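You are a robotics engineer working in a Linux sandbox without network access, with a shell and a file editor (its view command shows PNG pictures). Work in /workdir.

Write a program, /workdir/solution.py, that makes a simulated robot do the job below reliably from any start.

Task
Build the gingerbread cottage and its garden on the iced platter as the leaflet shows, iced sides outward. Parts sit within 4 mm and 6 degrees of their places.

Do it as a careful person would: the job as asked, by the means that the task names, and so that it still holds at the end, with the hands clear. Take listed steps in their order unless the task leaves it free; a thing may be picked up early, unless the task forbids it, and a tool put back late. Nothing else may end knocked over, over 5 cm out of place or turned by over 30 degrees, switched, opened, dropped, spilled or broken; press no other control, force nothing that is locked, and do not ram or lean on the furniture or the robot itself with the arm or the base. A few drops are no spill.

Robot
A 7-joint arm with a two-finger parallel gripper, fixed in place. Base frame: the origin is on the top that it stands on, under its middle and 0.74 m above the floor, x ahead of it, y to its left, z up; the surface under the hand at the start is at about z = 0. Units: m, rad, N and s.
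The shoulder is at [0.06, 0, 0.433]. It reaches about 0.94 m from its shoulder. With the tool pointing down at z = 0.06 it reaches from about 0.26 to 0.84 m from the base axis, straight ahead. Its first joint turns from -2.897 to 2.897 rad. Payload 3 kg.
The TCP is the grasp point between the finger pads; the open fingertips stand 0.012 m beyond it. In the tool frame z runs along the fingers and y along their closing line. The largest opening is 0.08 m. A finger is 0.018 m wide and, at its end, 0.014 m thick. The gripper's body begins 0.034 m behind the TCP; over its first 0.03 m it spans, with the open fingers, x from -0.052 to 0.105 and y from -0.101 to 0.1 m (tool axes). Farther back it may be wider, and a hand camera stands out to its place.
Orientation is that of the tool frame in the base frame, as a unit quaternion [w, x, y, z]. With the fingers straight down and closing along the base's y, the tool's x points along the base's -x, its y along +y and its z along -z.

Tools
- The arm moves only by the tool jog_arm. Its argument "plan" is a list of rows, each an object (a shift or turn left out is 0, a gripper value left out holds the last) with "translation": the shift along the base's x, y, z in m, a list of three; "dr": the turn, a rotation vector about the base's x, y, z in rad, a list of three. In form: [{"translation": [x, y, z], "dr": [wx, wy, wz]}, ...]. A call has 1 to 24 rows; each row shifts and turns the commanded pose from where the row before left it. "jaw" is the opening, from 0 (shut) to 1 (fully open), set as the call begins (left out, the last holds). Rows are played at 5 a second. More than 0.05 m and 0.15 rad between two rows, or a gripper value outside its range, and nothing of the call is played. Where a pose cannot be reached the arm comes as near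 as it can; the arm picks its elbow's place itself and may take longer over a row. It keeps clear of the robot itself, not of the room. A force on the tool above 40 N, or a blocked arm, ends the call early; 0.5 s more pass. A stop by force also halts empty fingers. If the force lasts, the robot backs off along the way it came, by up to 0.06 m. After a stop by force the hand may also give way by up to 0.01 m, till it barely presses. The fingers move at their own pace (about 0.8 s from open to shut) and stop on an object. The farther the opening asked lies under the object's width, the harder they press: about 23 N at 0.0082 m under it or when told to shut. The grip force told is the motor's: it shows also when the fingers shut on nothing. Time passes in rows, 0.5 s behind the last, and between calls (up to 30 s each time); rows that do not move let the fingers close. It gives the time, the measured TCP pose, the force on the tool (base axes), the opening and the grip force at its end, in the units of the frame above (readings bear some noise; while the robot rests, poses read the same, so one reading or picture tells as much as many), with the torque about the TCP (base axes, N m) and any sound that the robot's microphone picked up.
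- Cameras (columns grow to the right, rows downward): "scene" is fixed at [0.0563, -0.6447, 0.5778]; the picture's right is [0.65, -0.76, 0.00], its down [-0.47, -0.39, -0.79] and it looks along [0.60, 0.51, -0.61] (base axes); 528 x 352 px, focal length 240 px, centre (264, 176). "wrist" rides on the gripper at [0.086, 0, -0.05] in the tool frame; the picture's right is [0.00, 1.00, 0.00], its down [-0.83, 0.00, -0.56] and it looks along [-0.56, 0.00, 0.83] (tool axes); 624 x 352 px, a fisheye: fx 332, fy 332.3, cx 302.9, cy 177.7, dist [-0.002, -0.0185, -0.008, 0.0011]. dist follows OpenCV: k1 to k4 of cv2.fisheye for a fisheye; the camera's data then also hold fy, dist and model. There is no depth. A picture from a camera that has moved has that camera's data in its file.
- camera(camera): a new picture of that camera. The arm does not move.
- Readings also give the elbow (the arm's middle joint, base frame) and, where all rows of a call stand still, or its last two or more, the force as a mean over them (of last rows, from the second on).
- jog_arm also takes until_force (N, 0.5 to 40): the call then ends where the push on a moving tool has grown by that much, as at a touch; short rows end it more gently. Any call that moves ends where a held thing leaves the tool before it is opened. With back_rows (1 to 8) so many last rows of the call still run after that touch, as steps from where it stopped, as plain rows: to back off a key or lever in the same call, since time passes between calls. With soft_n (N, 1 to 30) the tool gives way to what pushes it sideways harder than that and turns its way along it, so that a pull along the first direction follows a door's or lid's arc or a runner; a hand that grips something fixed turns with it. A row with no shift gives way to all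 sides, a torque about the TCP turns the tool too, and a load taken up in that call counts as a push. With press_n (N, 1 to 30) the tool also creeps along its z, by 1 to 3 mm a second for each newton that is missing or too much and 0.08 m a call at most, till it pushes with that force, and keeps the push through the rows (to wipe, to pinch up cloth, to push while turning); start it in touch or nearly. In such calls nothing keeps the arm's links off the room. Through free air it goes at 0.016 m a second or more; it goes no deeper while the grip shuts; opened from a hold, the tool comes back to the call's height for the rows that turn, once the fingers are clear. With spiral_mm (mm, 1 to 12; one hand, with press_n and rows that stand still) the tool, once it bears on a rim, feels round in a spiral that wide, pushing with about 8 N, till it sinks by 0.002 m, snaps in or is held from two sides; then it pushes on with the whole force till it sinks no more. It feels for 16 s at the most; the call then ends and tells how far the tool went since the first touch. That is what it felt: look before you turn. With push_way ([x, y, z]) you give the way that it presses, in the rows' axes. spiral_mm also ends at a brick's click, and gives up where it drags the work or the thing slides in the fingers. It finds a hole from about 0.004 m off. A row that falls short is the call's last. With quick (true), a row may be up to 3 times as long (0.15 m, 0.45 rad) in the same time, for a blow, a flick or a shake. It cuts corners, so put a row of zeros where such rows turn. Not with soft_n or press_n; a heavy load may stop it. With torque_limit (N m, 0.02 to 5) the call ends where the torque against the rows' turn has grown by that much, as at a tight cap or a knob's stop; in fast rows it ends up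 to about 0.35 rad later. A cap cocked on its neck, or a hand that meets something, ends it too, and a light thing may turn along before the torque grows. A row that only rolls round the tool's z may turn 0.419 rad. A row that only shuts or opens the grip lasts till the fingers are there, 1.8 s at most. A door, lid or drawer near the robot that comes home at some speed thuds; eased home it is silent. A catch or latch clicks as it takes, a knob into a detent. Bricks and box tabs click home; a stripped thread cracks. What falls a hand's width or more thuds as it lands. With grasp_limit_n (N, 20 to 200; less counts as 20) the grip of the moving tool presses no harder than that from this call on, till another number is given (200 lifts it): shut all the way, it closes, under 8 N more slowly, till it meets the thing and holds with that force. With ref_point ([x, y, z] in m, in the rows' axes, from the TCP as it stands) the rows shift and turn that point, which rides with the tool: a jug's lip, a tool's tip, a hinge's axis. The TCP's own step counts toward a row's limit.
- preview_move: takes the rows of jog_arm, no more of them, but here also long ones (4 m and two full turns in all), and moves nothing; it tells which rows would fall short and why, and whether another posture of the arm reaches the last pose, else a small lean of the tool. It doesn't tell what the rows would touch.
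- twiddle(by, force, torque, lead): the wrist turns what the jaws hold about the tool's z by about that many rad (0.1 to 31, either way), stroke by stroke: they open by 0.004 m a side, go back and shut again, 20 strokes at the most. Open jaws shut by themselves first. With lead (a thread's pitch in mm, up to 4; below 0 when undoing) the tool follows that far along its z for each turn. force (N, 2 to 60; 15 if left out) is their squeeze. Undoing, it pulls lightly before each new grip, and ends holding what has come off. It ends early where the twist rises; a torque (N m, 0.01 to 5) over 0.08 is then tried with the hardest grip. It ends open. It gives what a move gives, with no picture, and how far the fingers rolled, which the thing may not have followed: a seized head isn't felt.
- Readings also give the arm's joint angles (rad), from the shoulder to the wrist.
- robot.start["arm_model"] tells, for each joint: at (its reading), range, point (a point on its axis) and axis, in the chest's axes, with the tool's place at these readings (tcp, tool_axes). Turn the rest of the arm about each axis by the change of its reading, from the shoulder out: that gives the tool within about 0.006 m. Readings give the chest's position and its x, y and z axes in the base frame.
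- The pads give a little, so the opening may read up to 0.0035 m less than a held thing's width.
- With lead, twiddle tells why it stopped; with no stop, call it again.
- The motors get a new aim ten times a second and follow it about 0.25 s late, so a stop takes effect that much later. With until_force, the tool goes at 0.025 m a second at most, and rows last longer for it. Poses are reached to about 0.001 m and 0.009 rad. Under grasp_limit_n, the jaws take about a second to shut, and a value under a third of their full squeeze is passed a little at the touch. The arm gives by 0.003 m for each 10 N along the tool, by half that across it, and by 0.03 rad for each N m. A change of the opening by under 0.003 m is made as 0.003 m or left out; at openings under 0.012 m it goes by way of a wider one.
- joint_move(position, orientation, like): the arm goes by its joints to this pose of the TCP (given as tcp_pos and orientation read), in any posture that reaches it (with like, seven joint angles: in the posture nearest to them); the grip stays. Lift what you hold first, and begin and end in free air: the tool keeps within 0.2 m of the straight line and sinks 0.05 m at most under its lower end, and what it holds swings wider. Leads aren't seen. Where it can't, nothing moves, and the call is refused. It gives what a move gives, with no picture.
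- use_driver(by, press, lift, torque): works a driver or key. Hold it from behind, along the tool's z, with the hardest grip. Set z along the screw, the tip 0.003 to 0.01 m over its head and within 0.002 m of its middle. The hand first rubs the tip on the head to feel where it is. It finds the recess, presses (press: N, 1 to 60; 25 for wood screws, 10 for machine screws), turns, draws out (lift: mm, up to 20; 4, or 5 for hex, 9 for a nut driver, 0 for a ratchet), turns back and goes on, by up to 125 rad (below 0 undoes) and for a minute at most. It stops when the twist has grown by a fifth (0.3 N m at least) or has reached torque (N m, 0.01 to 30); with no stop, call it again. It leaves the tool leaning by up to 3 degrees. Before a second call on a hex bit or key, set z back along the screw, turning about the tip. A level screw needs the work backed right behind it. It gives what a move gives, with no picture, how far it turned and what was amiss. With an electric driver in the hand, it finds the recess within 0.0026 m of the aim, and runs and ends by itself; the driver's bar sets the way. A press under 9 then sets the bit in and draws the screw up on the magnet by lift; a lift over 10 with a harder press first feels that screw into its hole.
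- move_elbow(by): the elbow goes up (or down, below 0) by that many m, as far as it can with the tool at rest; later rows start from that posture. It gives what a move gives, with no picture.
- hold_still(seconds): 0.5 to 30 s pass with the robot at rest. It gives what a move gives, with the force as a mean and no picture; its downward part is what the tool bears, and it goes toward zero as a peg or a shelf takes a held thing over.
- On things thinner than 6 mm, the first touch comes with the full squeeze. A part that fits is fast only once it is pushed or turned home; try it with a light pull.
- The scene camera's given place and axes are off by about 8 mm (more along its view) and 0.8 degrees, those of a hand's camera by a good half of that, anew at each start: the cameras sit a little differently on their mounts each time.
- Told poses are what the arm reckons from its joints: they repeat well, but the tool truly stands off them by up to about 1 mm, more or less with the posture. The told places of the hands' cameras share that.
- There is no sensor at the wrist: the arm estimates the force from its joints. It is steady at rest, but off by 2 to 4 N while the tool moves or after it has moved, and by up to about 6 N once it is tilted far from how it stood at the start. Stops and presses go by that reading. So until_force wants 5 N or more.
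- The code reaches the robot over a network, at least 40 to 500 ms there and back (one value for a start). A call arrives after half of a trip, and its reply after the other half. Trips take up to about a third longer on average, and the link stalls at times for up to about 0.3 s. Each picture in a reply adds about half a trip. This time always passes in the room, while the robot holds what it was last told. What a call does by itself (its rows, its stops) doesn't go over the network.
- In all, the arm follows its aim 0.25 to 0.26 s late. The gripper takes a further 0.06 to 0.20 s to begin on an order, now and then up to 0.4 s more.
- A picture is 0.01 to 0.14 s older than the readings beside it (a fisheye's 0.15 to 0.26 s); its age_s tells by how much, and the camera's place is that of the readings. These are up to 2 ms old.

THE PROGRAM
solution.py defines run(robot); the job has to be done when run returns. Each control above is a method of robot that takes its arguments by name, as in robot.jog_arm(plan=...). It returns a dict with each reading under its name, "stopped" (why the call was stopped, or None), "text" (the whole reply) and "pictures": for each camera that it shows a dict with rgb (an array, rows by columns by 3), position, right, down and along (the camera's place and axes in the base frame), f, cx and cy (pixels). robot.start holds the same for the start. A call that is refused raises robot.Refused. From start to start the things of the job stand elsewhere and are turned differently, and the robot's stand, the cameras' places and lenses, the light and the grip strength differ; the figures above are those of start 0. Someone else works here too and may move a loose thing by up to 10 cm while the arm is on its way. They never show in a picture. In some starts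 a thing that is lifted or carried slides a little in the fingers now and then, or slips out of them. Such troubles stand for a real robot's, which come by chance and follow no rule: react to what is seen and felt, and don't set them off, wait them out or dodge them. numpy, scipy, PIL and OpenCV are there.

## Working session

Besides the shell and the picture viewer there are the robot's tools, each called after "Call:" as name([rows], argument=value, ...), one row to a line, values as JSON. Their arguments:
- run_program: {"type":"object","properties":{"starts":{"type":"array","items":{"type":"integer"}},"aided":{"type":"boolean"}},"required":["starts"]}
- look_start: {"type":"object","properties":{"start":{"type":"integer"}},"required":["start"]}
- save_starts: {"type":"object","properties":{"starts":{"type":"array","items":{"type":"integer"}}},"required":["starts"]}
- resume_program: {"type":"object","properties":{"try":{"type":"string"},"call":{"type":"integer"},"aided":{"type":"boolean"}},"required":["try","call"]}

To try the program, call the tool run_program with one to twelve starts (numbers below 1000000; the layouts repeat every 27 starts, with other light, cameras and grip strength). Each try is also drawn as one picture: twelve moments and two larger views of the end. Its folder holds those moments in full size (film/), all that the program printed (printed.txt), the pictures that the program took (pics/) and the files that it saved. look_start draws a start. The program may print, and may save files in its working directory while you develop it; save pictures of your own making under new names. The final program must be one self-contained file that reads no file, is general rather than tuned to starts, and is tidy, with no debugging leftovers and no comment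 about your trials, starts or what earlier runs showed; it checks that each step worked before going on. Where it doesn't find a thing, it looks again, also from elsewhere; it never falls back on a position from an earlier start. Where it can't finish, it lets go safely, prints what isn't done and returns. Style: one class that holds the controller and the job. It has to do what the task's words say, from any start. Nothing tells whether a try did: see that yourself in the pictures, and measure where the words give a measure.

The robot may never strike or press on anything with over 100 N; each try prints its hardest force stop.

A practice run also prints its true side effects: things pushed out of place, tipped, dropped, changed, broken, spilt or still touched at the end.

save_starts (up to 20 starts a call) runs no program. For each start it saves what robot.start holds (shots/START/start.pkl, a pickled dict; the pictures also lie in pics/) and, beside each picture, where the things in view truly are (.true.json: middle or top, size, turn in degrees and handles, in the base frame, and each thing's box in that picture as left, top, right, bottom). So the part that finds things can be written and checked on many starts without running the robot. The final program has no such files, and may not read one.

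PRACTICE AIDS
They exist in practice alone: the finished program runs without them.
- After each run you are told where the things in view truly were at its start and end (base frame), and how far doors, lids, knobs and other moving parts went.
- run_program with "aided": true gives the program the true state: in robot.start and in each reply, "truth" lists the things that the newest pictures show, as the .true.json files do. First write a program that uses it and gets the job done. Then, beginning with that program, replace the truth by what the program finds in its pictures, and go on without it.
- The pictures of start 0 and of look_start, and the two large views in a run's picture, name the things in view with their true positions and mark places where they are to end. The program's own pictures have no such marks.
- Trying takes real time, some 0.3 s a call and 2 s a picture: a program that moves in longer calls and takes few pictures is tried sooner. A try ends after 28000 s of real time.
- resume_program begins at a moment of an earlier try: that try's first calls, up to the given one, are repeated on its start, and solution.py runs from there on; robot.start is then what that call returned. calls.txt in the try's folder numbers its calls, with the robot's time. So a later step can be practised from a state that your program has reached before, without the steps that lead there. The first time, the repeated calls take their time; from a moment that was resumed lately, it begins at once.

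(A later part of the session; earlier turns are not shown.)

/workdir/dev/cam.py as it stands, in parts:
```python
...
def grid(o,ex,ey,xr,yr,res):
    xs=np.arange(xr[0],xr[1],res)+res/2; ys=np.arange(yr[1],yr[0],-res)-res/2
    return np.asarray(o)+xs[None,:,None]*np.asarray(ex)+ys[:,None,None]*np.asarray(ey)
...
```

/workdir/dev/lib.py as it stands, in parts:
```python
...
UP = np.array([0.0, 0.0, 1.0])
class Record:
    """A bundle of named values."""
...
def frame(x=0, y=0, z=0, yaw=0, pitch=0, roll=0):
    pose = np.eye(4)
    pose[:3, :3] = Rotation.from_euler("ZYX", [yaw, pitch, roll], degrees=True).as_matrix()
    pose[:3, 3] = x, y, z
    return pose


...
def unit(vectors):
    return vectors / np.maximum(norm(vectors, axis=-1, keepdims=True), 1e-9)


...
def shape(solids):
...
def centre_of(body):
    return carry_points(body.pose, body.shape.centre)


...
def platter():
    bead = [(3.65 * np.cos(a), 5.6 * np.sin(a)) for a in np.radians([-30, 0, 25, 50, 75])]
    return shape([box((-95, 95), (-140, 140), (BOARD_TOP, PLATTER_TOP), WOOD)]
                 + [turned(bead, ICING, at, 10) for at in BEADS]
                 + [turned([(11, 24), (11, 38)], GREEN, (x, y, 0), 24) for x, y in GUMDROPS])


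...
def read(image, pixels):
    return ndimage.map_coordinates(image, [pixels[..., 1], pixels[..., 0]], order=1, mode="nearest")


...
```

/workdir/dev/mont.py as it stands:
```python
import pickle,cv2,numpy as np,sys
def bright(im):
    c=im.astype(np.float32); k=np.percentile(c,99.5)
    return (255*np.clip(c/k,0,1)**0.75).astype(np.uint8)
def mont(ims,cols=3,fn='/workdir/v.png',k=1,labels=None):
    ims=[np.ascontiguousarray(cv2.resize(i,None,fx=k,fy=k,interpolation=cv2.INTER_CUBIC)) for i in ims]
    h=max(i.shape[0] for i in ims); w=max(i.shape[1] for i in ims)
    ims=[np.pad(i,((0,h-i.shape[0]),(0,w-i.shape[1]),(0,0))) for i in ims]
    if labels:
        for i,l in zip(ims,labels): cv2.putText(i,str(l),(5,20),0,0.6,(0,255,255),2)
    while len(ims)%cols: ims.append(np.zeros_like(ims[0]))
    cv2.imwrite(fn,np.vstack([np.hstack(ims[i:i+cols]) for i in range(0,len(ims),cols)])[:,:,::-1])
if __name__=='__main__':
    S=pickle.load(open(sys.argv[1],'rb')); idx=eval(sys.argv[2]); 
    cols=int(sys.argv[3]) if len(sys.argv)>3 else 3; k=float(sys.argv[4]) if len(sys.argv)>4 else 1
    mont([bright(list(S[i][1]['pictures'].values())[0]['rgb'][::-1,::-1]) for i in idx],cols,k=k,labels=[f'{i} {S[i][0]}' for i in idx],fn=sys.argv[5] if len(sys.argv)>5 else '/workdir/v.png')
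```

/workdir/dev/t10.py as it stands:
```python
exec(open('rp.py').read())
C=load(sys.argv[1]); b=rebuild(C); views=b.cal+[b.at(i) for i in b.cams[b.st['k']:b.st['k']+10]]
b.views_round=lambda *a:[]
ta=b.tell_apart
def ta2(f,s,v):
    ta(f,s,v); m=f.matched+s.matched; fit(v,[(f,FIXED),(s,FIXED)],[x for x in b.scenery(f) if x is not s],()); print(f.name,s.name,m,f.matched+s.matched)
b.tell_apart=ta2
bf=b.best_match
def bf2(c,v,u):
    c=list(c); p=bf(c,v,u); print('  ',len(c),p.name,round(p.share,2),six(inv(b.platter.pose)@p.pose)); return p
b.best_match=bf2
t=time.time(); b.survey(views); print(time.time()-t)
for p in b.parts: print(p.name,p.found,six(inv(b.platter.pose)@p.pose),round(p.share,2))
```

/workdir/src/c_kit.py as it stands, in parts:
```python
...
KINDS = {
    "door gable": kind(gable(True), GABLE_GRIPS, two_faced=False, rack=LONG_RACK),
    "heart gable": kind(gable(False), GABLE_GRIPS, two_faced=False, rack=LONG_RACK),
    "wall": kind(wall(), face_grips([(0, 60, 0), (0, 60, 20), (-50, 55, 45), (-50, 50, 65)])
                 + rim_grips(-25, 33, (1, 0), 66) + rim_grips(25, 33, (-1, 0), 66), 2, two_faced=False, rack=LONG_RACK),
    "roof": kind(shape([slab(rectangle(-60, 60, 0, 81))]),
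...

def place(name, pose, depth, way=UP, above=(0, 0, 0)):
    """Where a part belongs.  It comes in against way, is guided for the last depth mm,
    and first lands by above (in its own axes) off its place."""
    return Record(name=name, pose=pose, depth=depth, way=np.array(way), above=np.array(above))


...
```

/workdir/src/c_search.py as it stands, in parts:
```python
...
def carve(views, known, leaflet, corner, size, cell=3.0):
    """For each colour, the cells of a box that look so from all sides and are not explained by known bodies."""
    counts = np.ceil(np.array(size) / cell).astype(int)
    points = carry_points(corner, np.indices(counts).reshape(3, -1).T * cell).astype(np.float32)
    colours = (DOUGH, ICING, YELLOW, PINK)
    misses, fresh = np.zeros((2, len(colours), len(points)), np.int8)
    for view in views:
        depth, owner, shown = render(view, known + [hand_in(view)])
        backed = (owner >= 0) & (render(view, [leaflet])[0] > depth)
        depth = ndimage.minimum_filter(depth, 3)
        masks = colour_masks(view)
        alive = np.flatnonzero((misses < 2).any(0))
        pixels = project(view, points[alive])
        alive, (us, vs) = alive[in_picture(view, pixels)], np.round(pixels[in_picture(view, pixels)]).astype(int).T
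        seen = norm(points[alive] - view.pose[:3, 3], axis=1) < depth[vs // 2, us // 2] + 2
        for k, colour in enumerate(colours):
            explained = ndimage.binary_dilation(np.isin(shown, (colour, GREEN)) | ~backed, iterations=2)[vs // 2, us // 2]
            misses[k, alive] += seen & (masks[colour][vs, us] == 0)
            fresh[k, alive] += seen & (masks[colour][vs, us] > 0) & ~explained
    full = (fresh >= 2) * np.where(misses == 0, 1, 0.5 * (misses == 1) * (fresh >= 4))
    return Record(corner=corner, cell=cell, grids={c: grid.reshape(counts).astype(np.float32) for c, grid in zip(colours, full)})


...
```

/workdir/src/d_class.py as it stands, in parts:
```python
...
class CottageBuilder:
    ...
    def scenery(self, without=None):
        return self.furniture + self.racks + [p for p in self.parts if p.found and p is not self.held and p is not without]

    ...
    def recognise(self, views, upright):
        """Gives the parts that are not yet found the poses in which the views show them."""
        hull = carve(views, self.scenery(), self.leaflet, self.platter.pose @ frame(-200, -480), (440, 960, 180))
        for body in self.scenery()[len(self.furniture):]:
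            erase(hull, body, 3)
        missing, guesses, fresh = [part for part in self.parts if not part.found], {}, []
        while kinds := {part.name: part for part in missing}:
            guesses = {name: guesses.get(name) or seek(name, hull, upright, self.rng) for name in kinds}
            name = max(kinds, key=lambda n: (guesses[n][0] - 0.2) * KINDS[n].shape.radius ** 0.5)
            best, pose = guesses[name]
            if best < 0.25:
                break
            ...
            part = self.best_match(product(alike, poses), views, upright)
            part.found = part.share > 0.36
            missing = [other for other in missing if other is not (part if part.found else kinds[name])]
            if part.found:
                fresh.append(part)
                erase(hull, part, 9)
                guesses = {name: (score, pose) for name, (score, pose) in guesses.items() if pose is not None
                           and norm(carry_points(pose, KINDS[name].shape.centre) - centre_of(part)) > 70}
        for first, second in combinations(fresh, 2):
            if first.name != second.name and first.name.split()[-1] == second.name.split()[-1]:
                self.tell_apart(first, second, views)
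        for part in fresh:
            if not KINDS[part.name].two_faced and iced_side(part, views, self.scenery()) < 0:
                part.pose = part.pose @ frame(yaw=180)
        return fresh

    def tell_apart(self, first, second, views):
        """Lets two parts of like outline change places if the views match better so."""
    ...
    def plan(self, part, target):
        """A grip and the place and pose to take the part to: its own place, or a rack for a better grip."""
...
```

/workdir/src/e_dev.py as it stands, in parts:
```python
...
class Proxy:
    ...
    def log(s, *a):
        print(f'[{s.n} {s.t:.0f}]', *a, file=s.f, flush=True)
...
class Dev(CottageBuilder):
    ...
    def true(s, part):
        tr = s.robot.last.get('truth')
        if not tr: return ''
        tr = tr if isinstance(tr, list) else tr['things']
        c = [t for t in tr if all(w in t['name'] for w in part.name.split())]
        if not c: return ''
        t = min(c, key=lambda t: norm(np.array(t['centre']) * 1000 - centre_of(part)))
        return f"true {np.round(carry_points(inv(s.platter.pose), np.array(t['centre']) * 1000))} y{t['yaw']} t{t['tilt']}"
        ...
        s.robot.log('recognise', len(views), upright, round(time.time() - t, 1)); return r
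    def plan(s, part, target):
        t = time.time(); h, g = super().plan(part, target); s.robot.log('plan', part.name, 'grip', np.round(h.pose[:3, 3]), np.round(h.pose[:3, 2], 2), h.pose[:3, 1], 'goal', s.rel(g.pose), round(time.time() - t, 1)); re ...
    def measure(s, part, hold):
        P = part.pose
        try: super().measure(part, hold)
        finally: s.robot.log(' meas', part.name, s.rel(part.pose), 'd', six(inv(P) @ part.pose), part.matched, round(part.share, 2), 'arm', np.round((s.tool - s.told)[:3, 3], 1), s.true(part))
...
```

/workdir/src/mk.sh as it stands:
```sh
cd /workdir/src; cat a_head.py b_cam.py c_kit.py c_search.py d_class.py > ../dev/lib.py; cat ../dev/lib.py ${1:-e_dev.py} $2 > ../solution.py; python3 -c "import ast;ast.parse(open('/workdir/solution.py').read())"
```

```bash
cd /workdir; python3 - <<'E'
s=open('src/c_search.py').read()
s=s.replace('''    return Record(corner=corner, cell=cell, grids={c: grid.reshape(counts).astype(np.float32) for c, grid in zip(colours, full)})''','''    grids = [np.pad(grid.reshape(counts)[1:-2, 1:-2, 1:-2], (1, 2)).astype(np.float32) for grid in full]
    return Record(corner=corner, cell=cell, grids=dict(zip(colours, grids)))''')
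open('src/c_search.py','w').write(s)
s=open('src/d_class.py').read()
s=s.replace('''        hull = carve(views, self.scenery(), self.leaflet, self.platter.pose @ frame(-200, -480), (440, 960, 180))
''','''        corner, size = (frame(-125, -395), (330, 790, 145)) if upright else (frame(-230, -500), (460, 1000, 180))
        hull = carve(views, self.scenery(), self.leaflet, self.platter.pose @ corner, size)
''')
s=s.replace('''        for first, second in combinations(fresh, 2):
            if first.name != second.name and first.name.split()[-1] == second.name.split()[-1]:
                self.tell_apart(first, second, views)
''','''        for first, second in combinations(fresh, 2):
            if {first.name, second.name} in LOOK_ALIKES:
                self.tell_apart(first, second, views)
''')
s=s.replace('''                part.found = True
''','''                part.found = True
''')
s=s.replace('''        for part in fresh:
            if not KINDS[part.name].two_faced and''','''        for part in fresh:
            if part.name == "candy stick":
                part.pose = rolled_upright(part)
            if not KINDS[part.name].two_faced and''')
open('src/d_class.py','w').write(s)
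s=open('src/c_kit.py').read()
s=s.replace('''

def place(name''','''LOOK_ALIKES = [{"door gable", "heart gable"}, {"forked tree", "arched tree"}]


def rolled_upright(stick):
    """The pose of a round stick, rolled about its length till its z points up."""
    pose, across = np.eye(4), unit(np.cross(stick.pose[:3, 1], UP))
    pose[:3] = np.array([across, stick.pose[:3, 1], np.cross(across, stick.pose[:3, 1]), centre_of(stick)]).T
    return pose @ frame(*-stick.shape.centre)


def place(name''')
open('src/c_kit.py','w').write(s)
s=open('src/e_dev.py').read()
s=s.replace("c = [t for t in tr if all(w in t['name'] for w in part.name.split())]","c = [t for t in tr if all(w in t['name'] for w in part.name.split())]")
s=s.replace("    def plan(s, part, target):\n        t = time.time(); h, g = super().plan(part, target);","    def plan(s, part, target):\n        t = time.time()\n        try: h, g = super().plan(part, target)\n        except Stuck as e: s.robot.log('NOPLAN', part.name); raise\n       ")
open('src/e_dev.py','w').write(s)
E
sh src/mk.sh; cd dev; for r in 012_start4 012_start2; do python3 t10.py $r > /tmp/$r.txt 2>&1 & done; wait; cat /tmp/012_start[42].txt | grep -v -e True
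```

```text
   8 heart gable 0.73 [ -84.4 -285.1   12.    -0.     0.  -179.9]
   2 candy stick 0.74 [ 164.8    1.2   22.1    0.    -0.  -179.6]
   6 wall 0.77 [  79.4  249.9   12.     0.     0.  -179.9]
   6 roof 0.79 [  80.6 -284.9   12.    -0.    -0.     0.2]
   3 door gable 0.71 [  -4.4 -284.8   12.     0.     0.  -179.9]
   6 arched tree 0.54 [-85.7 315.3  12.   -0.   -0.    1.3]
   4 wall 0.64 [  -0.4  250.5   12.     0.     0.  -179.9]
   4 forked tree 0.54 [-85.5 210.3  12.   -0.   -0.    0.3]
   2 roof 0.7 [ 160.2 -285.5   12.     0.    -0.    -0.3]
   4 yellow lollipop 0.64 [ -0.8 360.6  12.   -0.   -0.   -1.3]
   2 fence 0.65 [ 159.3  209.9   12.    -0.    -0.  -179.9]
   2 fence 0.7 [ 159.   315.4   12.     0.    -0.  -179.8]
   2 pink lollipop 0.65 [ 79.4 360.5  12.   -0.   -0.    0. ]
heart gable door gable 2228 2286
arched tree forked tree 689 814
63.735772371292114
   8 door gable 0.73 [  -5.7 -284.8   12.     0.     0.    -0.1]
   3 heart gable 0.76 [ -85.5 -285.3   12.     0.     0.    -0. ]
   2 candy stick 0.57 [ 166.2   -2.1   19.4   -0.     0.  -180. ]
   4 wall 0.66 [ 79.6 250.2  12.    0.   -0.  179.8]
   4 roof 0.79 [  79.5 -284.9   12.     0.    -0.     0. ]
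   6 forked tree 0.54 [-85.6 210.6  12.    0.    0.   -0.7]
   4 wall 0.59 [ -0.7 249.9  12.    0.   -0.  179.9]
   2 arched tree 0.55 [-85.2 315.7  12.    0.    0.    0. ]
   2 fence 0.66 [160.  210.1  12.   -0.   -0.   -0.2]
   2 fence 0.67 [ 159.8  315.5   12.     0.     0.  -179.2]
   2 roof 0.77 [ 159.4 -285.3   12.     0.    -0.   179.6]
   4 yellow lollipop 0.6 [  0.2 360.4  12.    0.    0.   -1.8]
   2 pink lollipop 0.57 [ 79.6 360.8  12.    0.   -0.   -0.2]
door gable heart gable 2186 2256
forked tree arched tree 743 853
62.26887893676758
```

Call:
run_program(starts=[3,5,6,7,8,9,10,11,12,14,22,23], aided=true)

```text
start 3: the program ran to its end; ended at 761 s after 455 calls; force stops 0; side effects: none; picture: runs/013_start3/film.png
truly, at the start (base frame, m): gingerbread door gable middle [0.515, -0.1, 0.071], turned 90.0 degrees; gingerbread heart gable middle [0.435, -0.1, 0.071], turned 90.0 degrees; gingerbread wall middle [0.52, 0.435, 0.045], turned 90.0 degrees; gingerbread wall middle [0.6, 0.435, 0.045], turned 90.0 degrees; gingerbread roof middle [0.6, -0.1, 0.053], turned 90.0 degrees; gingerbread roof middle [0.68, -0.1, 0.053], turned 90.0 degrees; striped candy stick middle [0.685, 0.185, 0.027], turned 179.0 degrees; forked gingerbread tree middle [0.435, 0.395, 0.056], turned 90.0 degrees; arched gingerbread tree middle [0.435, 0.5, 0.056], turned 90.0 degrees; gingerbread fence middle [0.68, 0.395, 0.031], turned 90.0 degrees; gingerbread fence middle [0.68, 0.5, 0.031], turned 90.0 degrees; yellow flower lollipop middle [0.52, 0.545, 0.046], turned 90.0 degrees; pink flower lollipop middle [0.6, 0.545, 0.046], turned 90.0 degrees; iced platter middle [0.52, 0.185, 0.025], turned 90.0 degrees; green pastry board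 middle [0.56, 0.185, 0.014], turned 90.0 degrees; gingerbread cottage leaflet middle [0.277, 0.251, 0.133], turned 90.0 degrees
truly, at the end (base frame, m): gingerbread door gable middle [0.532, 0.139, 0.083], turned 90.0 degrees; gingerbread heart gable middle [0.455, 0.139, 0.083], turned -90.0 degrees; gingerbread wall middle [0.494, 0.179, 0.057], turned 180.0 degrees; gingerbread wall middle [0.494, 0.1, 0.057], turned 0.0 degrees; gingerbread roof middle [0.491, 0.107, 0.115], turned 0.0 degrees; gingerbread roof middle [0.496, 0.171, 0.115], turned 180.0 degrees; striped candy stick middle [0.685, 0.185, 0.027], turned -180.0 degrees; forked gingerbread tree middle [0.435, 0.395, 0.056], turned 90.0 degrees; arched gingerbread tree middle [0.435, 0.5, 0.056], turned 90.0 degrees; gingerbread fence middle [0.68, 0.395, 0.031], turned 90.0 degrees; gingerbread fence middle [0.68, 0.5, 0.031], turned 90.0 degrees; yellow flower lollipop middle [0.52, 0.545, 0.046], turned 90.0 degrees; pink flower lollipop middle [0.6, 0.545, 0.046], turned 90.0 degrees; iced platter middle [0.52, 0.184, 0.025], turned 90.0 degrees; green pastry board middle [0.56, 0.185, 0.014], turned 90.0 degrees; gingerbread cottage leaflet middle [0.277, 0.251, 0.133], turned 90.0 degrees
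Not done: the roof does not sit in its place

start 5: the program ran to its end; ended at 655 s after 446 calls; force stops 0; side effects: none; picture: runs/013_start5/film.png
truly, at the start (base frame, m): gingerbread door gable middle [0.293, -0.294, 0.071], turned 45.0 degrees; gingerbread heart gable middle [0.237, -0.237, 0.071], turned 45.0 degrees; gingerbread wall middle [0.675, 0.081, 0.045], turned 45.0 degrees; gingerbread wall middle [0.732, 0.025, 0.045], turned 45.0 degrees; gingerbread roof middle [0.353, -0.354, 0.053], turned 45.0 degrees; gingerbread roof middle [0.41, -0.41, 0.053], turned 45.0 degrees; striped candy stick middle [0.615, -0.212, 0.027], turned 134.0 degrees; forked gingerbread tree middle [0.587, 0.113, 0.056], turned 45.0 degrees; arched gingerbread tree middle [0.661, 0.187, 0.056], turned 45.0 degrees; gingerbread fence middle [0.76, -0.06, 0.031], turned 45.0 degrees; gingerbread fence middle [0.834, 0.014, 0.031], turned 45.0 degrees; yellow flower lollipop middle [0.753, 0.159, 0.046], turned 45.0 degrees; pink flower lollipop middle [0.81, 0.102, 0.046], turned 45.0 degrees; iced platter middle [0.498, -0.096, 0.025], turned 45.0 degrees; green pastry board middle [0.527, -0.124, 0.014], turned 45.0 degrees; gingerbread cottage leaflet middle [0.349, 0.106, 0.133], turned 47.0 degrees
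truly, at the end (base frame, m): gingerbread door gable middle [0.475, -0.137, 0.083], turned 45.0 degrees; gingerbread heart gable middle [0.421, -0.083, 0.083], turned -135.0 degrees; gingerbread wall middle [0.476, -0.082, 0.057], turned 134.0 degrees; gingerbread wall middle [0.419, -0.138, 0.057], turned -46.0 degrees; gingerbread roof middle [0.422, -0.13, 0.115], turned -45.0 degrees; gingerbread roof middle [0.528, -0.051, 0.062], turned 140.0 degrees; striped candy stick middle [0.615, -0.212, 0.027], turned 135.0 degrees; forked gingerbread tree middle [0.587, 0.113, 0.056], turned 45.0 degrees; arched gingerbread tree middle [0.661, 0.187, 0.056], turned 45.0 degrees; gingerbread fence middle [0.76, -0.06, 0.031], turned 45.0 degrees; gingerbread fence middle [0.834, 0.014, 0.031], turned 45.0 degrees; yellow flower lollipop middle [0.753, 0.159, 0.046], turned 45.0 degrees; pink flower lollipop middle [0.81, 0.102, 0.046], turned 45.0 degrees; iced platter middle [0.498, -0.096, 0.025], turned 45.0 degrees; green pastry board middle [0.527, -0.124, 0.014], turned 45.0 degrees; gingerbread cottage leaflet middle [0.349, 0.106, 0.133], turned 47.0 degrees
Not done: the roof does not sit in its place

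start 6: the program ran to its end; ended at 711 s after 437 calls; force stops 0; side effects: none; picture: runs/013_start6/film.png
truly, at the start (base frame, m): gingerbread door gable middle [0.293, -0.294, 0.071], turned 45.0 degrees; gingerbread heart gable middle [0.237, -0.237, 0.071], turned 45.0 degrees; gingerbread wall middle [0.675, 0.081, 0.045], turned 45.0 degrees; gingerbread wall middle [0.732, 0.025, 0.045], turned 45.0 degrees; gingerbread roof middle [0.353, -0.354, 0.053], turned 45.0 degrees; gingerbread roof middle [0.41, -0.41, 0.053], turned 45.0 degrees; striped candy stick middle [0.615, -0.212, 0.027], turned 134.0 degrees; forked gingerbread tree middle [0.587, 0.113, 0.056], turned 45.0 degrees; arched gingerbread tree middle [0.661, 0.187, 0.056], turned 45.0 degrees; gingerbread fence middle [0.76, -0.06, 0.031], turned 45.0 degrees; gingerbread fence middle [0.834, 0.014, 0.031], turned 45.0 degrees; yellow flower lollipop middle [0.753, 0.159, 0.046], turned 45.0 degrees; pink flower lollipop middle [0.81, 0.102, 0.046], turned 45.0 degrees; iced platter middle [0.498, -0.096, 0.025], turned 45.0 degrees; green pastry board middle [0.527, -0.124, 0.014], turned 45.0 degrees; gingerbread cottage leaflet middle [0.342, 0.129, 0.133], turned 44.0 degrees
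truly, at the end (base frame, m): gingerbread door gable middle [0.476, -0.136, 0.083], turned 45.0 degrees; gingerbread heart gable middle [0.423, -0.082, 0.083], turned -135.0 degrees; gingerbread wall middle [0.479, -0.08, 0.057], turned 135.0 degrees; gingerbread wall middle [0.421, -0.137, 0.057], turned -45.0 degrees; gingerbread roof middle [0.426, -0.131, 0.115], turned -45.0 degrees; gingerbread roof middle [0.474, -0.088, 0.115], turned 135.0 degrees; striped candy stick middle [0.449, -0.109, 0.149], turned 45.0 degrees; forked gingerbread tree middle [0.541, 0.004, 0.068], turned 45.0 degrees; arched gingerbread tree middle [0.541, 0.004, 0.068], turned 135.0 degrees; gingerbread fence middle [0.76, -0.06, 0.031], turned 45.0 degrees; gingerbread fence middle [0.834, 0.014, 0.031], turned 45.0 degrees; yellow flower lollipop middle [0.753, 0.159, 0.046], turned 45.0 degrees; pink flower lollipop middle [0.81, 0.102, 0.046], turned 45.0 degrees; green pastry board middle [0.527, -0.124, 0.014], turned 45.0 degrees; iced platter middle [0.499, -0.095, 0.025], turned 45.0 degrees
Not done: the fence does not sit in its place

start 7: the program ran to its end; ended at 745 s after 508 calls; force stops 0; side effects: none; picture: runs/013_start7/film.png
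truly, at the start (base frame, m): gingerbread door gable middle [0.415, 0.05, 0.071], turned 90.0 degrees; gingerbread heart gable middle [0.335, 0.05, 0.071], turned 90.0 degrees; gingerbread wall middle [0.42, 0.585, 0.045], turned 90.0 degrees; gingerbread wall middle [0.5, 0.585, 0.045], turned 90.0 degrees; gingerbread roof middle [0.5, 0.05, 0.053], turned 90.0 degrees; gingerbread roof middle [0.58, 0.05, 0.053], turned 90.0 degrees; striped candy stick middle [0.585, 0.335, 0.027], turned 179.0 degrees; forked gingerbread tree middle [0.335, 0.545, 0.056], turned 90.0 degrees; arched gingerbread tree middle [0.335, 0.65, 0.056], turned 90.0 degrees; gingerbread fence middle [0.58, 0.545, 0.031], turned 90.0 degrees; gingerbread fence middle [0.58, 0.65, 0.031], turned 90.0 degrees; yellow flower lollipop middle [0.42, 0.695, 0.046], turned 90.0 degrees; pink flower lollipop middle [0.5, 0.695, 0.046], turned 90.0 degrees; iced platter middle [0.42, 0.335, 0.025], turned 90.0 degrees; green pastry board middle [0.46, 0.335, 0.014], turned 90.0 degrees; gingerbread cottage leaflet middle [0.145, 0.401, 0.133], turned 87.0 degrees
truly, at the end (base frame, m): gingerbread door gable middle [0.433, 0.289, 0.083], turned 90.0 degrees; gingerbread heart gable middle [0.356, 0.289, 0.083], turned -90.0 degrees; gingerbread wall middle [0.395, 0.328, 0.057], turned 180.0 degrees; gingerbread wall middle [0.395, 0.248, 0.057], turned 0.0 degrees; gingerbread roof middle [0.391, 0.257, 0.115], turned 0.0 degrees; gingerbread roof middle [0.396, 0.321, 0.115], turned 180.0 degrees; striped candy stick middle [0.585, 0.335, 0.027], turned -180.0 degrees; forked gingerbread tree middle [0.335, 0.545, 0.056], turned 90.0 degrees; arched gingerbread tree middle [0.335,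 0.65, 0.056], turned 90.0 degrees; gingerbread fence middle [0.58, 0.545, 0.031], turned 90.0 degrees; gingerbread fence middle [0.58, 0.65, 0.031], turned 90.0 degrees; yellow flower lollipop middle [0.42, 0.695, 0.046], turned 90.0 degrees; pink flower lollipop middle [0.5, 0.695, 0.046], turned 90.0 degrees; iced platter middle [0.42, 0.335, 0.025], turned 90.0 degrees; green pastry board middle [0.46, 0.335, 0.014], turned 90.0 degrees; gingerbread cottage leaflet middle [0.145, 0.401, 0.133], turned 87.0 degrees
Not done: the roof does not sit in its place

start 8: the program ran to its end; ended at 507 s after 310 calls; force stops 0; side effects: gc roof1 is still touched; picture: runs/013_start8/film.png
truly, at the start (base frame, m): gingerbread door gable middle [0.515, -0.1, 0.071], turned 90.0 degrees; gingerbread heart gable middle [0.435, -0.1, 0.071], turned 90.0 degrees; gingerbread wall middle [0.52, 0.435, 0.045], turned 90.0 degrees; gingerbread wall middle [0.6, 0.435, 0.045], turned 90.0 degrees; gingerbread roof middle [0.6, -0.1, 0.053], turned 90.0 degrees; gingerbread roof middle [0.68, -0.1, 0.053], turned 90.0 degrees; striped candy stick middle [0.685, 0.185, 0.027], turned 179.0 degrees; forked gingerbread tree middle [0.435, 0.395, 0.056], turned 90.0 degrees; arched gingerbread tree middle [0.435, 0.5, 0.056], turned 90.0 degrees; gingerbread fence middle [0.68, 0.395, 0.031], turned 90.0 degrees; gingerbread fence middle [0.68, 0.5, 0.031], turned 90.0 degrees; yellow flower lollipop middle [0.52, 0.545, 0.046], turned 90.0 degrees; pink flower lollipop middle [0.6, 0.545, 0.046], turned 90.0 degrees; iced platter middle [0.52, 0.185, 0.025], turned 90.0 degrees; gingerbread cottage leaflet middle [0.252, 0.195, 0.133], turned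 86.0 degrees; green pastry board middle [0.56, 0.185, 0.014], turned 90.0 degrees
truly, at the end (base frame, m): gingerbread door gable middle [0.533, 0.139, 0.083], turned 90.0 degrees; gingerbread heart gable middle [0.457, 0.14, 0.083], turned -90.0 degrees; gingerbread wall middle [0.496, 0.18, 0.057], turned 179.0 degrees; gingerbread wall middle [0.495, 0.1, 0.057], turned -1.0 degrees; gingerbread roof middle [0.493, 0.108, 0.115], turned -1.0 degrees; gingerbread roof middle [0.496, 0.185, 0.128], turned -179.0 degrees; striped candy stick middle [0.685, 0.185, 0.027], turned -180.0 degrees; forked gingerbread tree middle [0.435, 0.395, 0.056], turned 90.0 degrees; arched gingerbread tree middle [0.435, 0.5, 0.056], turned 90.0 degrees; gingerbread fence middle [0.68, 0.395, 0.031], turned 90.0 degrees; gingerbread fence middle [0.68, 0.5, 0.031], turned 90.0 degrees; yellow flower lollipop middle [0.52, 0.545, 0.046], turned 90.0 degrees; pink flower lollipop middle [0.6, 0.545, 0.046], turned 90.0 degrees; iced platter middle [0.52, 0.185, 0.025], turned 90.0 degrees; green pastry board middle [0.56, 0.185, 0.014], turned 90.0 degrees; gingerbread cottage leaflet middle [0.252, 0.195, 0.133], turned 86.0 degrees
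EXC

start 9: the program ran to its end; ended at 217 s after 141 calls; force stops 0; side effects: gc gable1 is still touched; picture: runs/013_start9/film.png
truly, at the start (base frame, m): gingerbread door gable middle [0.465, 0.0, 0.071], turned 90.0 degrees; gingerbread heart gable middle [0.385, 0.0, 0.071], turned 90.0 degrees; gingerbread wall middle [0.47, 0.535, 0.045], turned 90.0 degrees; gingerbread wall middle [0.55, 0.535, 0.045], turned 90.0 degrees; gingerbread roof middle [0.55, 0.0, 0.053], turned 90.0 degrees; gingerbread roof middle [0.63, 0.0, 0.053], turned 90.0 degrees; striped candy stick middle [0.635, 0.285, 0.027], turned 179.0 degrees; forked gingerbread tree middle [0.385, 0.495, 0.056], turned 90.0 degrees; arched gingerbread tree middle [0.385, 0.6, 0.056], turned 90.0 degrees; gingerbread fence middle [0.63, 0.495, 0.031], turned 90.0 degrees; gingerbread fence middle [0.63, 0.6, 0.031], turned 90.0 degrees; iced platter middle [0.47, 0.285, 0.025], turned 90.0 degrees; green pastry board middle [0.51, 0.285, 0.014], turned 90.0 degrees
truly, at the end (base frame, m): gingerbread door gable middle [0.483, 0.24, 0.083], turned 90.0 degrees; gingerbread heart gable middle [0.407, 0.244, 0.103], turned -90.0 degrees; gingerbread wall middle [0.47, 0.535, 0.045], turned 90.0 degrees; gingerbread wall middle [0.55, 0.535, 0.045], turned 90.0 degrees; gingerbread roof middle [0.55, 0.0, 0.053], turned 90.0 degrees; gingerbread roof middle [0.63, 0.0, 0.053], turned 90.0 degrees; striped candy stick middle [0.635, 0.285, 0.027], turned -180.0 degrees; forked gingerbread tree middle [0.385, 0.495, 0.056], turned 90.0 degrees; arched gingerbread tree middle [0.385, 0.6, 0.056], turned 90.0 degrees; gingerbread fence middle [0.63, 0.495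, 0.031], turned 90.0 degrees; gingerbread fence middle [0.63, 0.6, 0.031], turned 90.0 degrees; yellow flower lollipop middle [0.47, 0.645, 0.046], turned 90.0 degrees; iced platter middle [0.47, 0.285, 0.025], turned 90.0 degrees; green pastry board middle [0.51, 0.285, 0.014], turned 90.0 degrees; gingerbread cottage leaflet middle [0.225, 0.223, 0.133], turned 91.0 degrees
EXC

start 10: the program ran to its end; ended at 209 s after 136 calls; force stops 0; side effects: gc gable1 is still touched; picture: runs/013_start10/film.png
truly, at the start (base frame, m): gingerbread door gable middle [0.515, -0.05, 0.071], turned 90.0 degrees; gingerbread heart gable middle [0.435, -0.05, 0.071], turned 90.0 degrees; gingerbread wall middle [0.52, 0.485, 0.045], turned 90.0 degrees; gingerbread wall middle [0.6, 0.485, 0.045], turned 90.0 degrees; gingerbread roof middle [0.6, -0.05, 0.053], turned 90.0 degrees; gingerbread roof middle [0.68, -0.05, 0.053], turned 90.0 degrees; striped candy stick middle [0.685, 0.235, 0.027], turned 179.0 degrees; forked gingerbread tree middle [0.435, 0.445, 0.056], turned 90.0 degrees; arched gingerbread tree middle [0.435, 0.55, 0.056], turned 90.0 degrees; gingerbread fence middle [0.68, 0.445, 0.031], turned 90.0 degrees; gingerbread fence middle [0.68, 0.55, 0.031], turned 90.0 degrees; yellow flower lollipop middle [0.52, 0.595, 0.046], turned 90.0 degrees; pink flower lollipop middle [0.6, 0.595, 0.046], turned 90.0 degrees; yellow t-shirt middle [0.042, 0.395, 0.032], its own corners (two of the hem, then the upper outer ends) [[0.103, 0.398, 0.002], [0.049, 0.392, 0.001], [0.008, 0.496, 0.001], [0.092, 0.317, 0.001]], the middle of its top edge [-0.041, 0.404, 0.003], 19% lying open; gingerbread cottage leaflet middle [0.261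, 0.221, 0.133], turned 89.0 degrees; folded green t-shirt middle [0.055, 0.72, 0.031], turned -89.0 degrees
truly, at the end (base frame, m): gingerbread door gable middle [0.532, 0.19, 0.083], turned 90.0 degrees; gingerbread heart gable middle [0.457, 0.196, 0.104], turned -90.0 degrees; gingerbread wall middle [0.52, 0.485, 0.045], turned 90.0 degrees; gingerbread wall middle [0.6, 0.485, 0.045], turned 90.0 degrees; gingerbread roof middle [0.6, -0.05, 0.053], turned 90.0 degrees; gingerbread roof middle [0.68, -0.05, 0.053], turned 90.0 degrees; striped candy stick middle [0.685, 0.235, 0.027], turned -180.0 degrees; forked gingerbread tree middle [0.435, 0.445, 0.056], turned 90.0 degrees; arched gingerbread tree middle [0.435, 0.55, 0.056], turned 90.0 degrees; gingerbread fence middle [0.68, 0.445, 0.031], turned 90.0 degrees; gingerbread fence middle [0.68, 0.55, 0.031], turned 90.0 degrees; yellow flower lollipop middle [0.52, 0.595, 0.046], turned 90.0 degrees; pink flower lollipop middle [0.6, 0.595, 0.046], turned 90.0 degrees; iced platter middle [0.52, 0.235, 0.025], turned 90.0 degrees; green pastry board middle [0.56, 0.235, 0.014], turned 90.0 degrees; gingerbread cottage leaflet middle [0.261, 0.221, 0.133], turned 89.0 degrees
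EXC

start 11: the program ran to its end; ended at 1229 s after 771 calls; force stops 0; side effects: none; picture: runs/013_start11/film.png
truly, at the start (base frame, m): gingerbread door gable middle [0.515, -0.1, 0.071], turned 90.0 degrees; gingerbread heart gable middle [0.435, -0.1, 0.071], turned 90.0 degrees; gingerbread wall middle [0.52, 0.435, 0.045], turned 90.0 degrees; gingerbread wall middle [0.6, 0.435, 0.045], turned 90.0 degrees; gingerbread roof middle [0.6, -0.1, 0.053], turned 90.0 degrees; gingerbread roof middle [0.68, -0.1, 0.053], turned 90.0 degrees; striped candy stick middle [0.685, 0.185, 0.027], turned 179.0 degrees; forked gingerbread tree middle [0.435, 0.395, 0.056], turned 90.0 degrees; arched gingerbread tree middle [0.435, 0.5, 0.056], turned 90.0 degrees; gingerbread fence middle [0.68, 0.395, 0.031], turned 90.0 degrees; gingerbread fence middle [0.68, 0.5, 0.031], turned 90.0 degrees; yellow flower lollipop middle [0.52, 0.545, 0.046], turned 90.0 degrees; pink flower lollipop middle [0.6, 0.545, 0.046], turned 90.0 degrees; iced platter middle [0.52, 0.185, 0.025], turned 90.0 degrees; green pastry board middle [0.56, 0.185, 0.014], turned 90.0 degrees; gingerbread cottage leaflet middle [0.244, 0.232, 0.133], turned 92.0 degrees
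truly, at the end (base frame, m): gingerbread door gable middle [0.532, 0.14, 0.083], turned 90.0 degrees; gingerbread heart gable middle [0.456, 0.14, 0.083], turned -90.0 degrees; gingerbread wall middle [0.493, 0.181, 0.057], turned 180.0 degrees; gingerbread wall middle [0.493, 0.101, 0.057], turned 0.0 degrees; gingerbread roof middle [0.493, 0.107, 0.115], turned 0.0 degrees; gingerbread roof middle [0.494, 0.171, 0.115], turned 180.0 degrees; striped candy stick middle [0.492, 0.14, 0.149], turned 90.0 degrees; forked gingerbread tree middle [0.479, 0.286, 0.068], turned -90.0 degrees; arched gingerbread tree middle [0.479, 0.286, 0.068], turned -179.0 degrees; gingerbread fence middle [0.591, 0.191, 0.043], turned -90.0 degrees; gingerbread fence middle [0.591, 0.09, 0.043], turned 90.0 degrees; yellow flower lollipop middle [0.578, 0.26, 0.058], turned 90.0 degrees; pink flower lollipop middle [0.558, 0.308, 0.058], turned 90.0 degrees; green pastry board middle [0.56, 0.185, 0.014], turned 90.0 degrees; iced platter middle [0.519, 0.185, 0.025], turned 90.0 degrees; gingerbread cottage leaflet middle [0.244, 0.232, 0.133], turned 92.0 degrees
Not done: the pink lollipop does not sit in its place

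start 12: the program ran to its end; ended at 316 s after 197 calls; force stops 0; side effects: gc wall0 is still touched; picture: runs/013_start12/film.png
truly, at the start (base frame, m): gingerbread door gable middle [0.293, -0.294, 0.071], turned 45.0 degrees; gingerbread heart gable middle [0.237, -0.237, 0.071], turned 45.0 degrees; gingerbread wall middle [0.675, 0.081, 0.045], turned 45.0 degrees; gingerbread wall middle [0.732, 0.025, 0.045], turned 45.0 degrees; gingerbread roof middle [0.353, -0.354, 0.053], turned 45.0 degrees; gingerbread roof middle [0.41, -0.41, 0.053], turned 45.0 degrees; striped candy stick middle [0.615, -0.212, 0.027], turned 134.0 degrees; forked gingerbread tree middle [0.587, 0.113, 0.056], turned 45.0 degrees; arched gingerbread tree middle [0.661, 0.187, 0.056], turned 45.0 degrees; gingerbread fence middle [0.76, -0.06, 0.031], turned 45.0 degrees; gingerbread fence middle [0.834, 0.014, 0.031], turned 45.0 degrees; yellow flower lollipop middle [0.753, 0.159, 0.046], turned 45.0 degrees; pink flower lollipop middle [0.81, 0.102, 0.046], turned 45.0 degrees; gingerbread cottage leaflet middle [0.337, 0.128, 0.133], turned 45.0 degrees; iced platter middle [0.498, -0.096, 0.025], turned 45.0 degrees; green pastry board middle [0.527, -0.124, 0.014], turned 45.0 degrees
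truly, at the end (base frame, m): gingerbread door gable middle [0.492, -0.152, 0.081], turned 45.0 degrees; gingerbread heart gable middle [0.433, -0.093, 0.082], turned -135.0 degrees; gingerbread wall middle [0.484, -0.088, 0.155], turned 135.0 degrees; gingerbread wall middle [0.732, 0.025, 0.045], turned 45.0 degrees; gingerbread roof middle [0.353, -0.354, 0.053], turned 45.0 degrees; gingerbread roof middle [0.41, -0.41, 0.053], turned 45.0 degrees; striped candy stick middle [0.615, -0.212, 0.027], turned 135.0 degrees; forked gingerbread tree middle [0.587, 0.113, 0.056], turned 45.0 degrees; arched gingerbread tree middle [0.661, 0.187, 0.056], turned 45.0 degrees; gingerbread fence middle [0.76, -0.06, 0.031], turned 45.0 degrees; gingerbread fence middle [0.834, 0.014, 0.031], turned 45.0 degrees; yellow flower lollipop middle [0.753, 0.159, 0.046], turned 45.0 degrees; pink flower lollipop middle [0.81, 0.102, 0.046], turned 45.0 degrees; iced platter middle [0.499, -0.096, 0.025], turned 45.0 degrees; green pastry board middle [0.527, -0.124, 0.014], turned 45.0 degrees; gingerbread cottage leaflet middle [0.337, 0.128, 0.133], turned 45.0 degrees
EXC

start 14: the program ran to its end; ended at 1727 s after 870 calls; force stops 0; side effects: none; picture: runs/013_start14/film.png
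truly, at the start (base frame, m): gingerbread door gable middle [0.515, -0.05, 0.071], turned 90.0 degrees; gingerbread heart gable middle [0.435, -0.05, 0.071], turned 90.0 degrees; gingerbread wall middle [0.52, 0.485, 0.045], turned 90.0 degrees; gingerbread wall middle [0.6, 0.485, 0.045], turned 90.0 degrees; gingerbread roof middle [0.6, -0.05, 0.053], turned 90.0 degrees; gingerbread roof middle [0.68, -0.05, 0.053], turned 90.0 degrees; striped candy stick middle [0.685, 0.235, 0.027], turned 179.0 degrees; forked gingerbread tree middle [0.435, 0.445, 0.056], turned 90.0 degrees; arched gingerbread tree middle [0.435, 0.55, 0.056], turned 90.0 degrees; gingerbread fence middle [0.68, 0.445, 0.031], turned 90.0 degrees; gingerbread fence middle [0.68, 0.55, 0.031], turned 90.0 degrees; yellow flower lollipop middle [0.52, 0.595, 0.046], turned 90.0 degrees; pink flower lollipop middle [0.6, 0.595, 0.046], turned 90.0 degrees
truly, at the end (base frame, m): gingerbread door gable middle [0.532, 0.189, 0.083], turned 90.0 degrees; gingerbread heart gable middle [0.456, 0.189, 0.083], turned -90.0 degrees; gingerbread wall middle [0.494, 0.229, 0.057], turned 180.0 degrees; gingerbread wall middle [0.494, 0.148, 0.057], turned 0.0 degrees; gingerbread roof middle [0.491, 0.157, 0.115], turned 0.0 degrees; gingerbread roof middle [0.496, 0.221, 0.115], turned 180.0 degrees; striped candy stick middle [0.494, 0.189, 0.149], turned 90.0 degrees; forked gingerbread tree middle [0.479, 0.335, 0.068], turned 90.0 degrees; arched gingerbread tree middle [0.479, 0.334, 0.068], turned -180.0 degrees; gingerbread fence middle [0.593, 0.239, 0.043], turned -90.0 degrees; gingerbread fence middle [0.593, 0.14, 0.043], turned 90.0 degrees; yellow flower lollipop middle [0.58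, 0.309, 0.058], turned 90.0 degrees; pink flower lollipop middle [0.558, 0.348, 0.058], turned 90.0 degrees; iced platter middle [0.52, 0.235, 0.025], turned 90.0 degrees; green pastry board middle [0.56, 0.235, 0.014], turned 90.0 degrees; gingerbread cottage leaflet middle [0.248, 0.228, 0.133], turned 93.0 degrees
Not done: the pink lollipop does not sit in its place

start 22: the program ran to its end; ended at 26 s after 15 calls; force stops 0; side effects: none; picture: runs/013_start22/film.png
truly, at the start (base frame, m): gingerbread door gable middle [0.465, -0.05, 0.071], turned 90.0 degrees; gingerbread heart gable middle [0.385, -0.05, 0.071], turned 90.0 degrees; gingerbread wall middle [0.47, 0.485, 0.045], turned 90.0 degrees; gingerbread wall middle [0.55, 0.485, 0.045], turned 90.0 degrees; gingerbread roof middle [0.55, -0.05, 0.053], turned 90.0 degrees; gingerbread roof middle [0.63, -0.05, 0.053], turned 90.0 degrees; striped candy stick middle [0.635, 0.235, 0.027], turned 179.0 degrees; forked gingerbread tree middle [0.385, 0.445, 0.056], turned 90.0 degrees; arched gingerbread tree middle [0.385, 0.55, 0.056], turned 90.0 degrees; gingerbread fence middle [0.63, 0.445, 0.031], turned 90.0 degrees; gingerbread fence middle [0.63, 0.55, 0.031], turned 90.0 degrees; yellow flower lollipop middle [0.47, 0.595, 0.046], turned 90.0 degrees; pink flower lollipop middle [0.55, 0.595, 0.046], turned 90.0 degrees; gingerbread cottage leaflet middle [0.222, 0.249, 0.133], turned 92.0 degrees; iced platter middle [0.47, 0.235, 0.025], turned 90.0 degrees; green pastry board middle [0.51, 0.235, 0.014], turned 90.0 degrees
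truly, at the end (base frame, m): gingerbread door gable middle [0.465, -0.05, 0.071], turned 90.0 degrees; gingerbread heart gable middle [0.385, -0.05, 0.071], turned 90.0 degrees; gingerbread wall middle [0.47, 0.485, 0.045], turned 90.0 degrees; gingerbread wall middle [0.55, 0.485, 0.045], turned 90.0 degrees; gingerbread roof middle [0.55, -0.05, 0.053], turned 90.0 degrees; gingerbread roof middle [0.63, -0.05, 0.053], turned 90.0 degrees; striped candy stick middle [0.635, 0.235, 0.027], turned 179.0 degrees; forked gingerbread tree middle [0.385, 0.445, 0.056], turned 90.0 degrees; arched gingerbread tree middle [0.385, 0.55, 0.056], turned 90.0 degrees; gingerbread fence middle [0.63, 0.445, 0.031], turned 90.0 degrees; gingerbread fence middle [0.63, 0.55, 0.031], turned 90.0 degrees; iced platter middle [0.47, 0.235, 0.025], turned 90.0 degrees; green pastry board middle [0.51, 0.235, 0.014], turned 90.0 degrees; gingerbread cottage leaflet middle [0.222, 0.249, 0.133], turned 92.0 degrees
Not done: it found no way there; nothing moved

start 23: the program did not end by itself; ended at 90 s after 65 calls; force stops 0; side effects: none; picture: runs/013_start23/film.png
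truly, at the start (base frame, m): gingerbread door gable middle [0.465, -0.05, 0.071], turned 90.0 degrees; gingerbread heart gable middle [0.385, -0.05, 0.071], turned 90.0 degrees; gingerbread wall middle [0.47, 0.485, 0.045], turned 90.0 degrees; gingerbread wall middle [0.55, 0.485, 0.045], turned 90.0 degrees; gingerbread roof middle [0.55, -0.05, 0.053], turned 90.0 degrees; gingerbread roof middle [0.63, -0.05, 0.053], turned 90.0 degrees; striped candy stick middle [0.635, 0.235, 0.027], turned 179.0 degrees; forked gingerbread tree middle [0.385, 0.445, 0.056], turned 90.0 degrees; arched gingerbread tree middle [0.385, 0.55, 0.056], turned 90.0 degrees; gingerbread fence middle [0.63, 0.445, 0.031], turned 90.0 degrees; gingerbread fence middle [0.63, 0.55, 0.031], turned 90.0 degrees; yellow flower lollipop middle [0.47, 0.595, 0.046], turned 90.0 degrees; pink flower lollipop middle [0.55, 0.595, 0.046], turned 90.0 degrees; iced platter middle [0.47, 0.235, 0.025], turned 90.0 degrees; green pastry board middle [0.51, 0.235, 0.014], turned 90.0 degrees; gingerbread cottage leaflet middle [0.222, 0.255, 0.133], turned 93.0 degrees
truly, at the end (base frame, m): gingerbread door gable middle [0.465, -0.05, 0.071], turned 90.0 degrees; gingerbread heart gable middle [0.385, -0.05, 0.071], turned 90.0 degrees; gingerbread wall middle [0.47, 0.485, 0.045], turned 90.0 degrees; gingerbread wall middle [0.55, 0.485, 0.045], turned 90.0 degrees; gingerbread roof middle [0.55, -0.05, 0.053], turned 90.0 degrees; gingerbread roof middle [0.63, -0.05, 0.053], turned 90.0 degrees; striped candy stick middle [0.635, 0.235, 0.027], turned 179.0 degrees; forked gingerbread tree middle [0.385, 0.445, 0.056], turned 90.0 degrees; arched gingerbread tree middle [0.385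, 0.55, 0.056], turned 90.0 degrees; gingerbread fence middle [0.63, 0.445, 0.031], turned 90.0 degrees; gingerbread fence middle [0.63, 0.55, 0.031], turned 90.0 degrees; green pastry board middle [0.51, 0.235, 0.014], turned 90.0 degrees; iced platter middle [0.47, 0.235, 0.025], turned 90.0 degrees
```

```bash
cd /workdir; cd runs; sh_() { echo "== $1"; grep -v -e ' found' -e ' plan' -e recogn $1/log.txt | cut -c1-170 | sed 's/  */ /g; s/\[ /[/g' | tail -n $2; }; sh_ 013_start9 22 | grep -v -e File -e '~~' ; sh_ 013_start10 22| grep -v -e File -e '~~'; sh_ 013_start12 22| grep -v -e File -e '~~'; sh_ 013_start22 4; sh_ 013_start23 3; cat 013_start23/printed.txt
```

```text
== 013_start9
[27 39] cal 5 [-2.2 -0.8 2.4 0. 0.2 0.3] [469.9 286.2 -0.2 0. -0. 0.2] [106.59383 113.370804 93.881355]
[67 116] meas door gable [-6.2 -285. 11.3 0.1 -0. -0. ] d [-0.5 0.3 -0.6 0.1 -0. 0.1] 393 0.8 arm [-0.3 -0.3 0.1] true [-6. -286. 71.] y90.0 t0
[82 138] release [13.4 -45. 23.9 -0.5 -0.1 -0.1] [0.9, 0.9, 0.0] arm [0.3 -0.1 -0.3] 300 true [13. -46. 84.] y90.0 t0
[90 149] meas door gable [13.1 -44.9 23.6 -0. -0.3 0.2] d [-0.3 0.1 -0.3 0.4 -0.2 0.2] 409 0.68 arm [0.6 0.4 0.5] true [13. -46. 83.] y90.0 t0
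[99 165] meas heart gable [-85.9 -285.4 10.9 0. 0.1 -0.1] d [-0.2 -0.1 -1.1 0. 0.1 0.2] 386 0.89 arm [0.3 -0.6 -0.5] true [-86. -286. 71.] y90.0 t0
[119 194] STOP jog_arm stopped in row 7: the force on the tool changed by as much as was asked; the commanded pose now lies on the row's line, as far alo [2.2, -0.2, -0.3
[126 201] STOP jog_arm stopped in row 7: the force on the tool changed by as much as was asked; the commanded pose now lies on the row's line, as far alo [0.6, 1.0, -2.7]
[133 209] STOP jog_arm stopped in row 7: the force on the tool changed by as much as was asked; the commanded pose now lies on the row's line, as far alo [1.5, 1.0, -1.2]
[140 216] STOP jog_arm stopped in row 6: the force on the tool changed by as much as was asked; the commanded pose now lies on the row's line, as far alo [0.6, -0.4, 1.0]
[141 217] Traceback (most recent call last):
 try: b.build()
 self.do_step(target)
 raise SystemExit("jam")
SystemExit: jam

[141 217] end 328
== 013_start10
[28 38] cal 5 [3.2 -5.2 8.1 -0.1 -0.1 -0. ] [520.8 236. 0. 0. -0. 0.1] [92.85685 102.008255 76.39452 ]
[69 123] meas door gable [-5.8 -285.5 11.5 -0. 0.2 -0.1] d [-0.3 -0.6 -0.5 -0. 0.2 -0.1] 410 0.82 arm [-0.3 -0. -0.1] true [-6. -286. 71.] y90.0 t0
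[85 145] release [12.1 -45.1 25.4 -0.1 0.2 -0. ] [-1.2, 1.1, -1.1] arm [0.2 0.2 0.1] 324 true [12. -46. 85.] y90.0 t0
[91 152] meas door gable [12.4 -44.6 23.7 0.3 -0.1 -0.1] d [0.3 0.5 -1.8 0.4 -0.3 -0.1] 383 0.64 arm [0.4 -0. -0.3] true [11. -46. 83.] y90.0 t0
[95 160] meas heart gable [-85.6 -285. 11.5 0.1 0.1 -0.1] d [-0.1 -0.2 -0.5 0.1 0.1 -0.1] 329 0.85 arm [-0.2 -0.1 0. ] true [-86. -286. 71.] y90.0 t0
[115 188] STOP jog_arm stopped in row 6: the force on the tool changed by as much as was asked; the commanded pose now lies on the row's line, as far alo [-1.7, 1.5, 2.9]
[122 195] STOP jog_arm stopped in row 7: the force on the tool changed by as much as was asked; the commanded pose now lies on the row's line, as far alo [-1.6, 0.5, 0.3]
[128 201] STOP jog_arm stopped in row 6: the force on the tool changed by as much as was asked; the commanded pose now lies on the row's line, as far alo [-1.7, 2.0, 1.1]
[135 208] STOP jog_arm stopped in row 7: the force on the tool changed by as much as was asked; the commanded pose now lies on the row's line, as far alo [-2.1, 0.5, 0.4]
[136 209] Traceback (most recent call last):
 try: b.build()
 self.do_step(target)
 raise SystemExit("jam")
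SystemExit: jam

[136 209] end 312
== 013_start12
[103 171] meas heart gable [-85.2 -285.2 10.8 0.1 -0. -0.1] d [0.5 -0.5 -1.1 0.1 -0. 0.1] 393 0.9 arm [-0. -0.3 -0.4] true [-85. -286. 71.] y45.0 t0
[123 202] STOP jog_arm stopped in row 7: the force on the tool changed by as much as was asked; the commanded pose now lies on the row's line, as far alo [1.2, -0.7, -0.6
[130 210] STOP jog_arm stopped in row 7: the force on the tool changed by as much as was asked; the commanded pose now lies on the row's line, as far alo [1.8, -1.8, -0.8
[137 218] release [-62.7 -47.4 24.2 0.2 -0.3 -180. ] [1.9, -0.9, -0.2] arm [-0.4 0.5 0.2] 287 true [-63. -46. 84.] y-135.0 t0
[148 234] meas heart gable [-62.7 -45.5 23.4 -0. 0. -179.8] d [-0. -1.9 -0.8 -0.2 -0.2 0.2] 394 0.76 arm [-0.1 0.2 0.1] true [-63. -46. 83.] y-135.0 t0
[157 247] meas wall [0.1 250. 11.7 0.2 0. -0.1] d [0.3 -0.1 -0.3 0.2 0. -0.2] 338 0.83 arm [0.4 -0.3 0.4] true [0. 249. 45.] y45.0 t0
[175 279] STOP jog_arm stopped in row 20: the force on the tool changed by as much as was asked; the commanded pose now lies on the row's line, as far al [2.1, -0.6, 3.1]
[182 291] STOP jog_arm stopped in row 21: the force on the tool changed by as much as was asked; the commanded pose now lies on the row's line, as far al [3.9, -1.2, 3.2]
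[189 303] STOP jog_arm stopped in row 23: the force on the tool changed by as much as was asked; the commanded pose now lies on the row's line, as far al [0.8, -0.3, 0.6]
[196 314] STOP jog_arm stopped in row 16: the force on the tool changed by as much as was asked; the commanded pose now lies on the row's line, as far al [1.1, 0.1, 1.3] 
[197 316] Traceback (most recent call last):
 try: b.build()
 self.do_step(target)
 raise SystemExit("jam")
SystemExit: jam

[197 316] end 494
== 013_start22
[15 26] end 24
== 013_start23
[27 38] cal 5 [0.3 -2.3 4.9 0.3 -0.2 -0.1] [469.6 234.2 0.1 -0. -0. -0.3] [81.165955 96.943214 79.41158 ]
```

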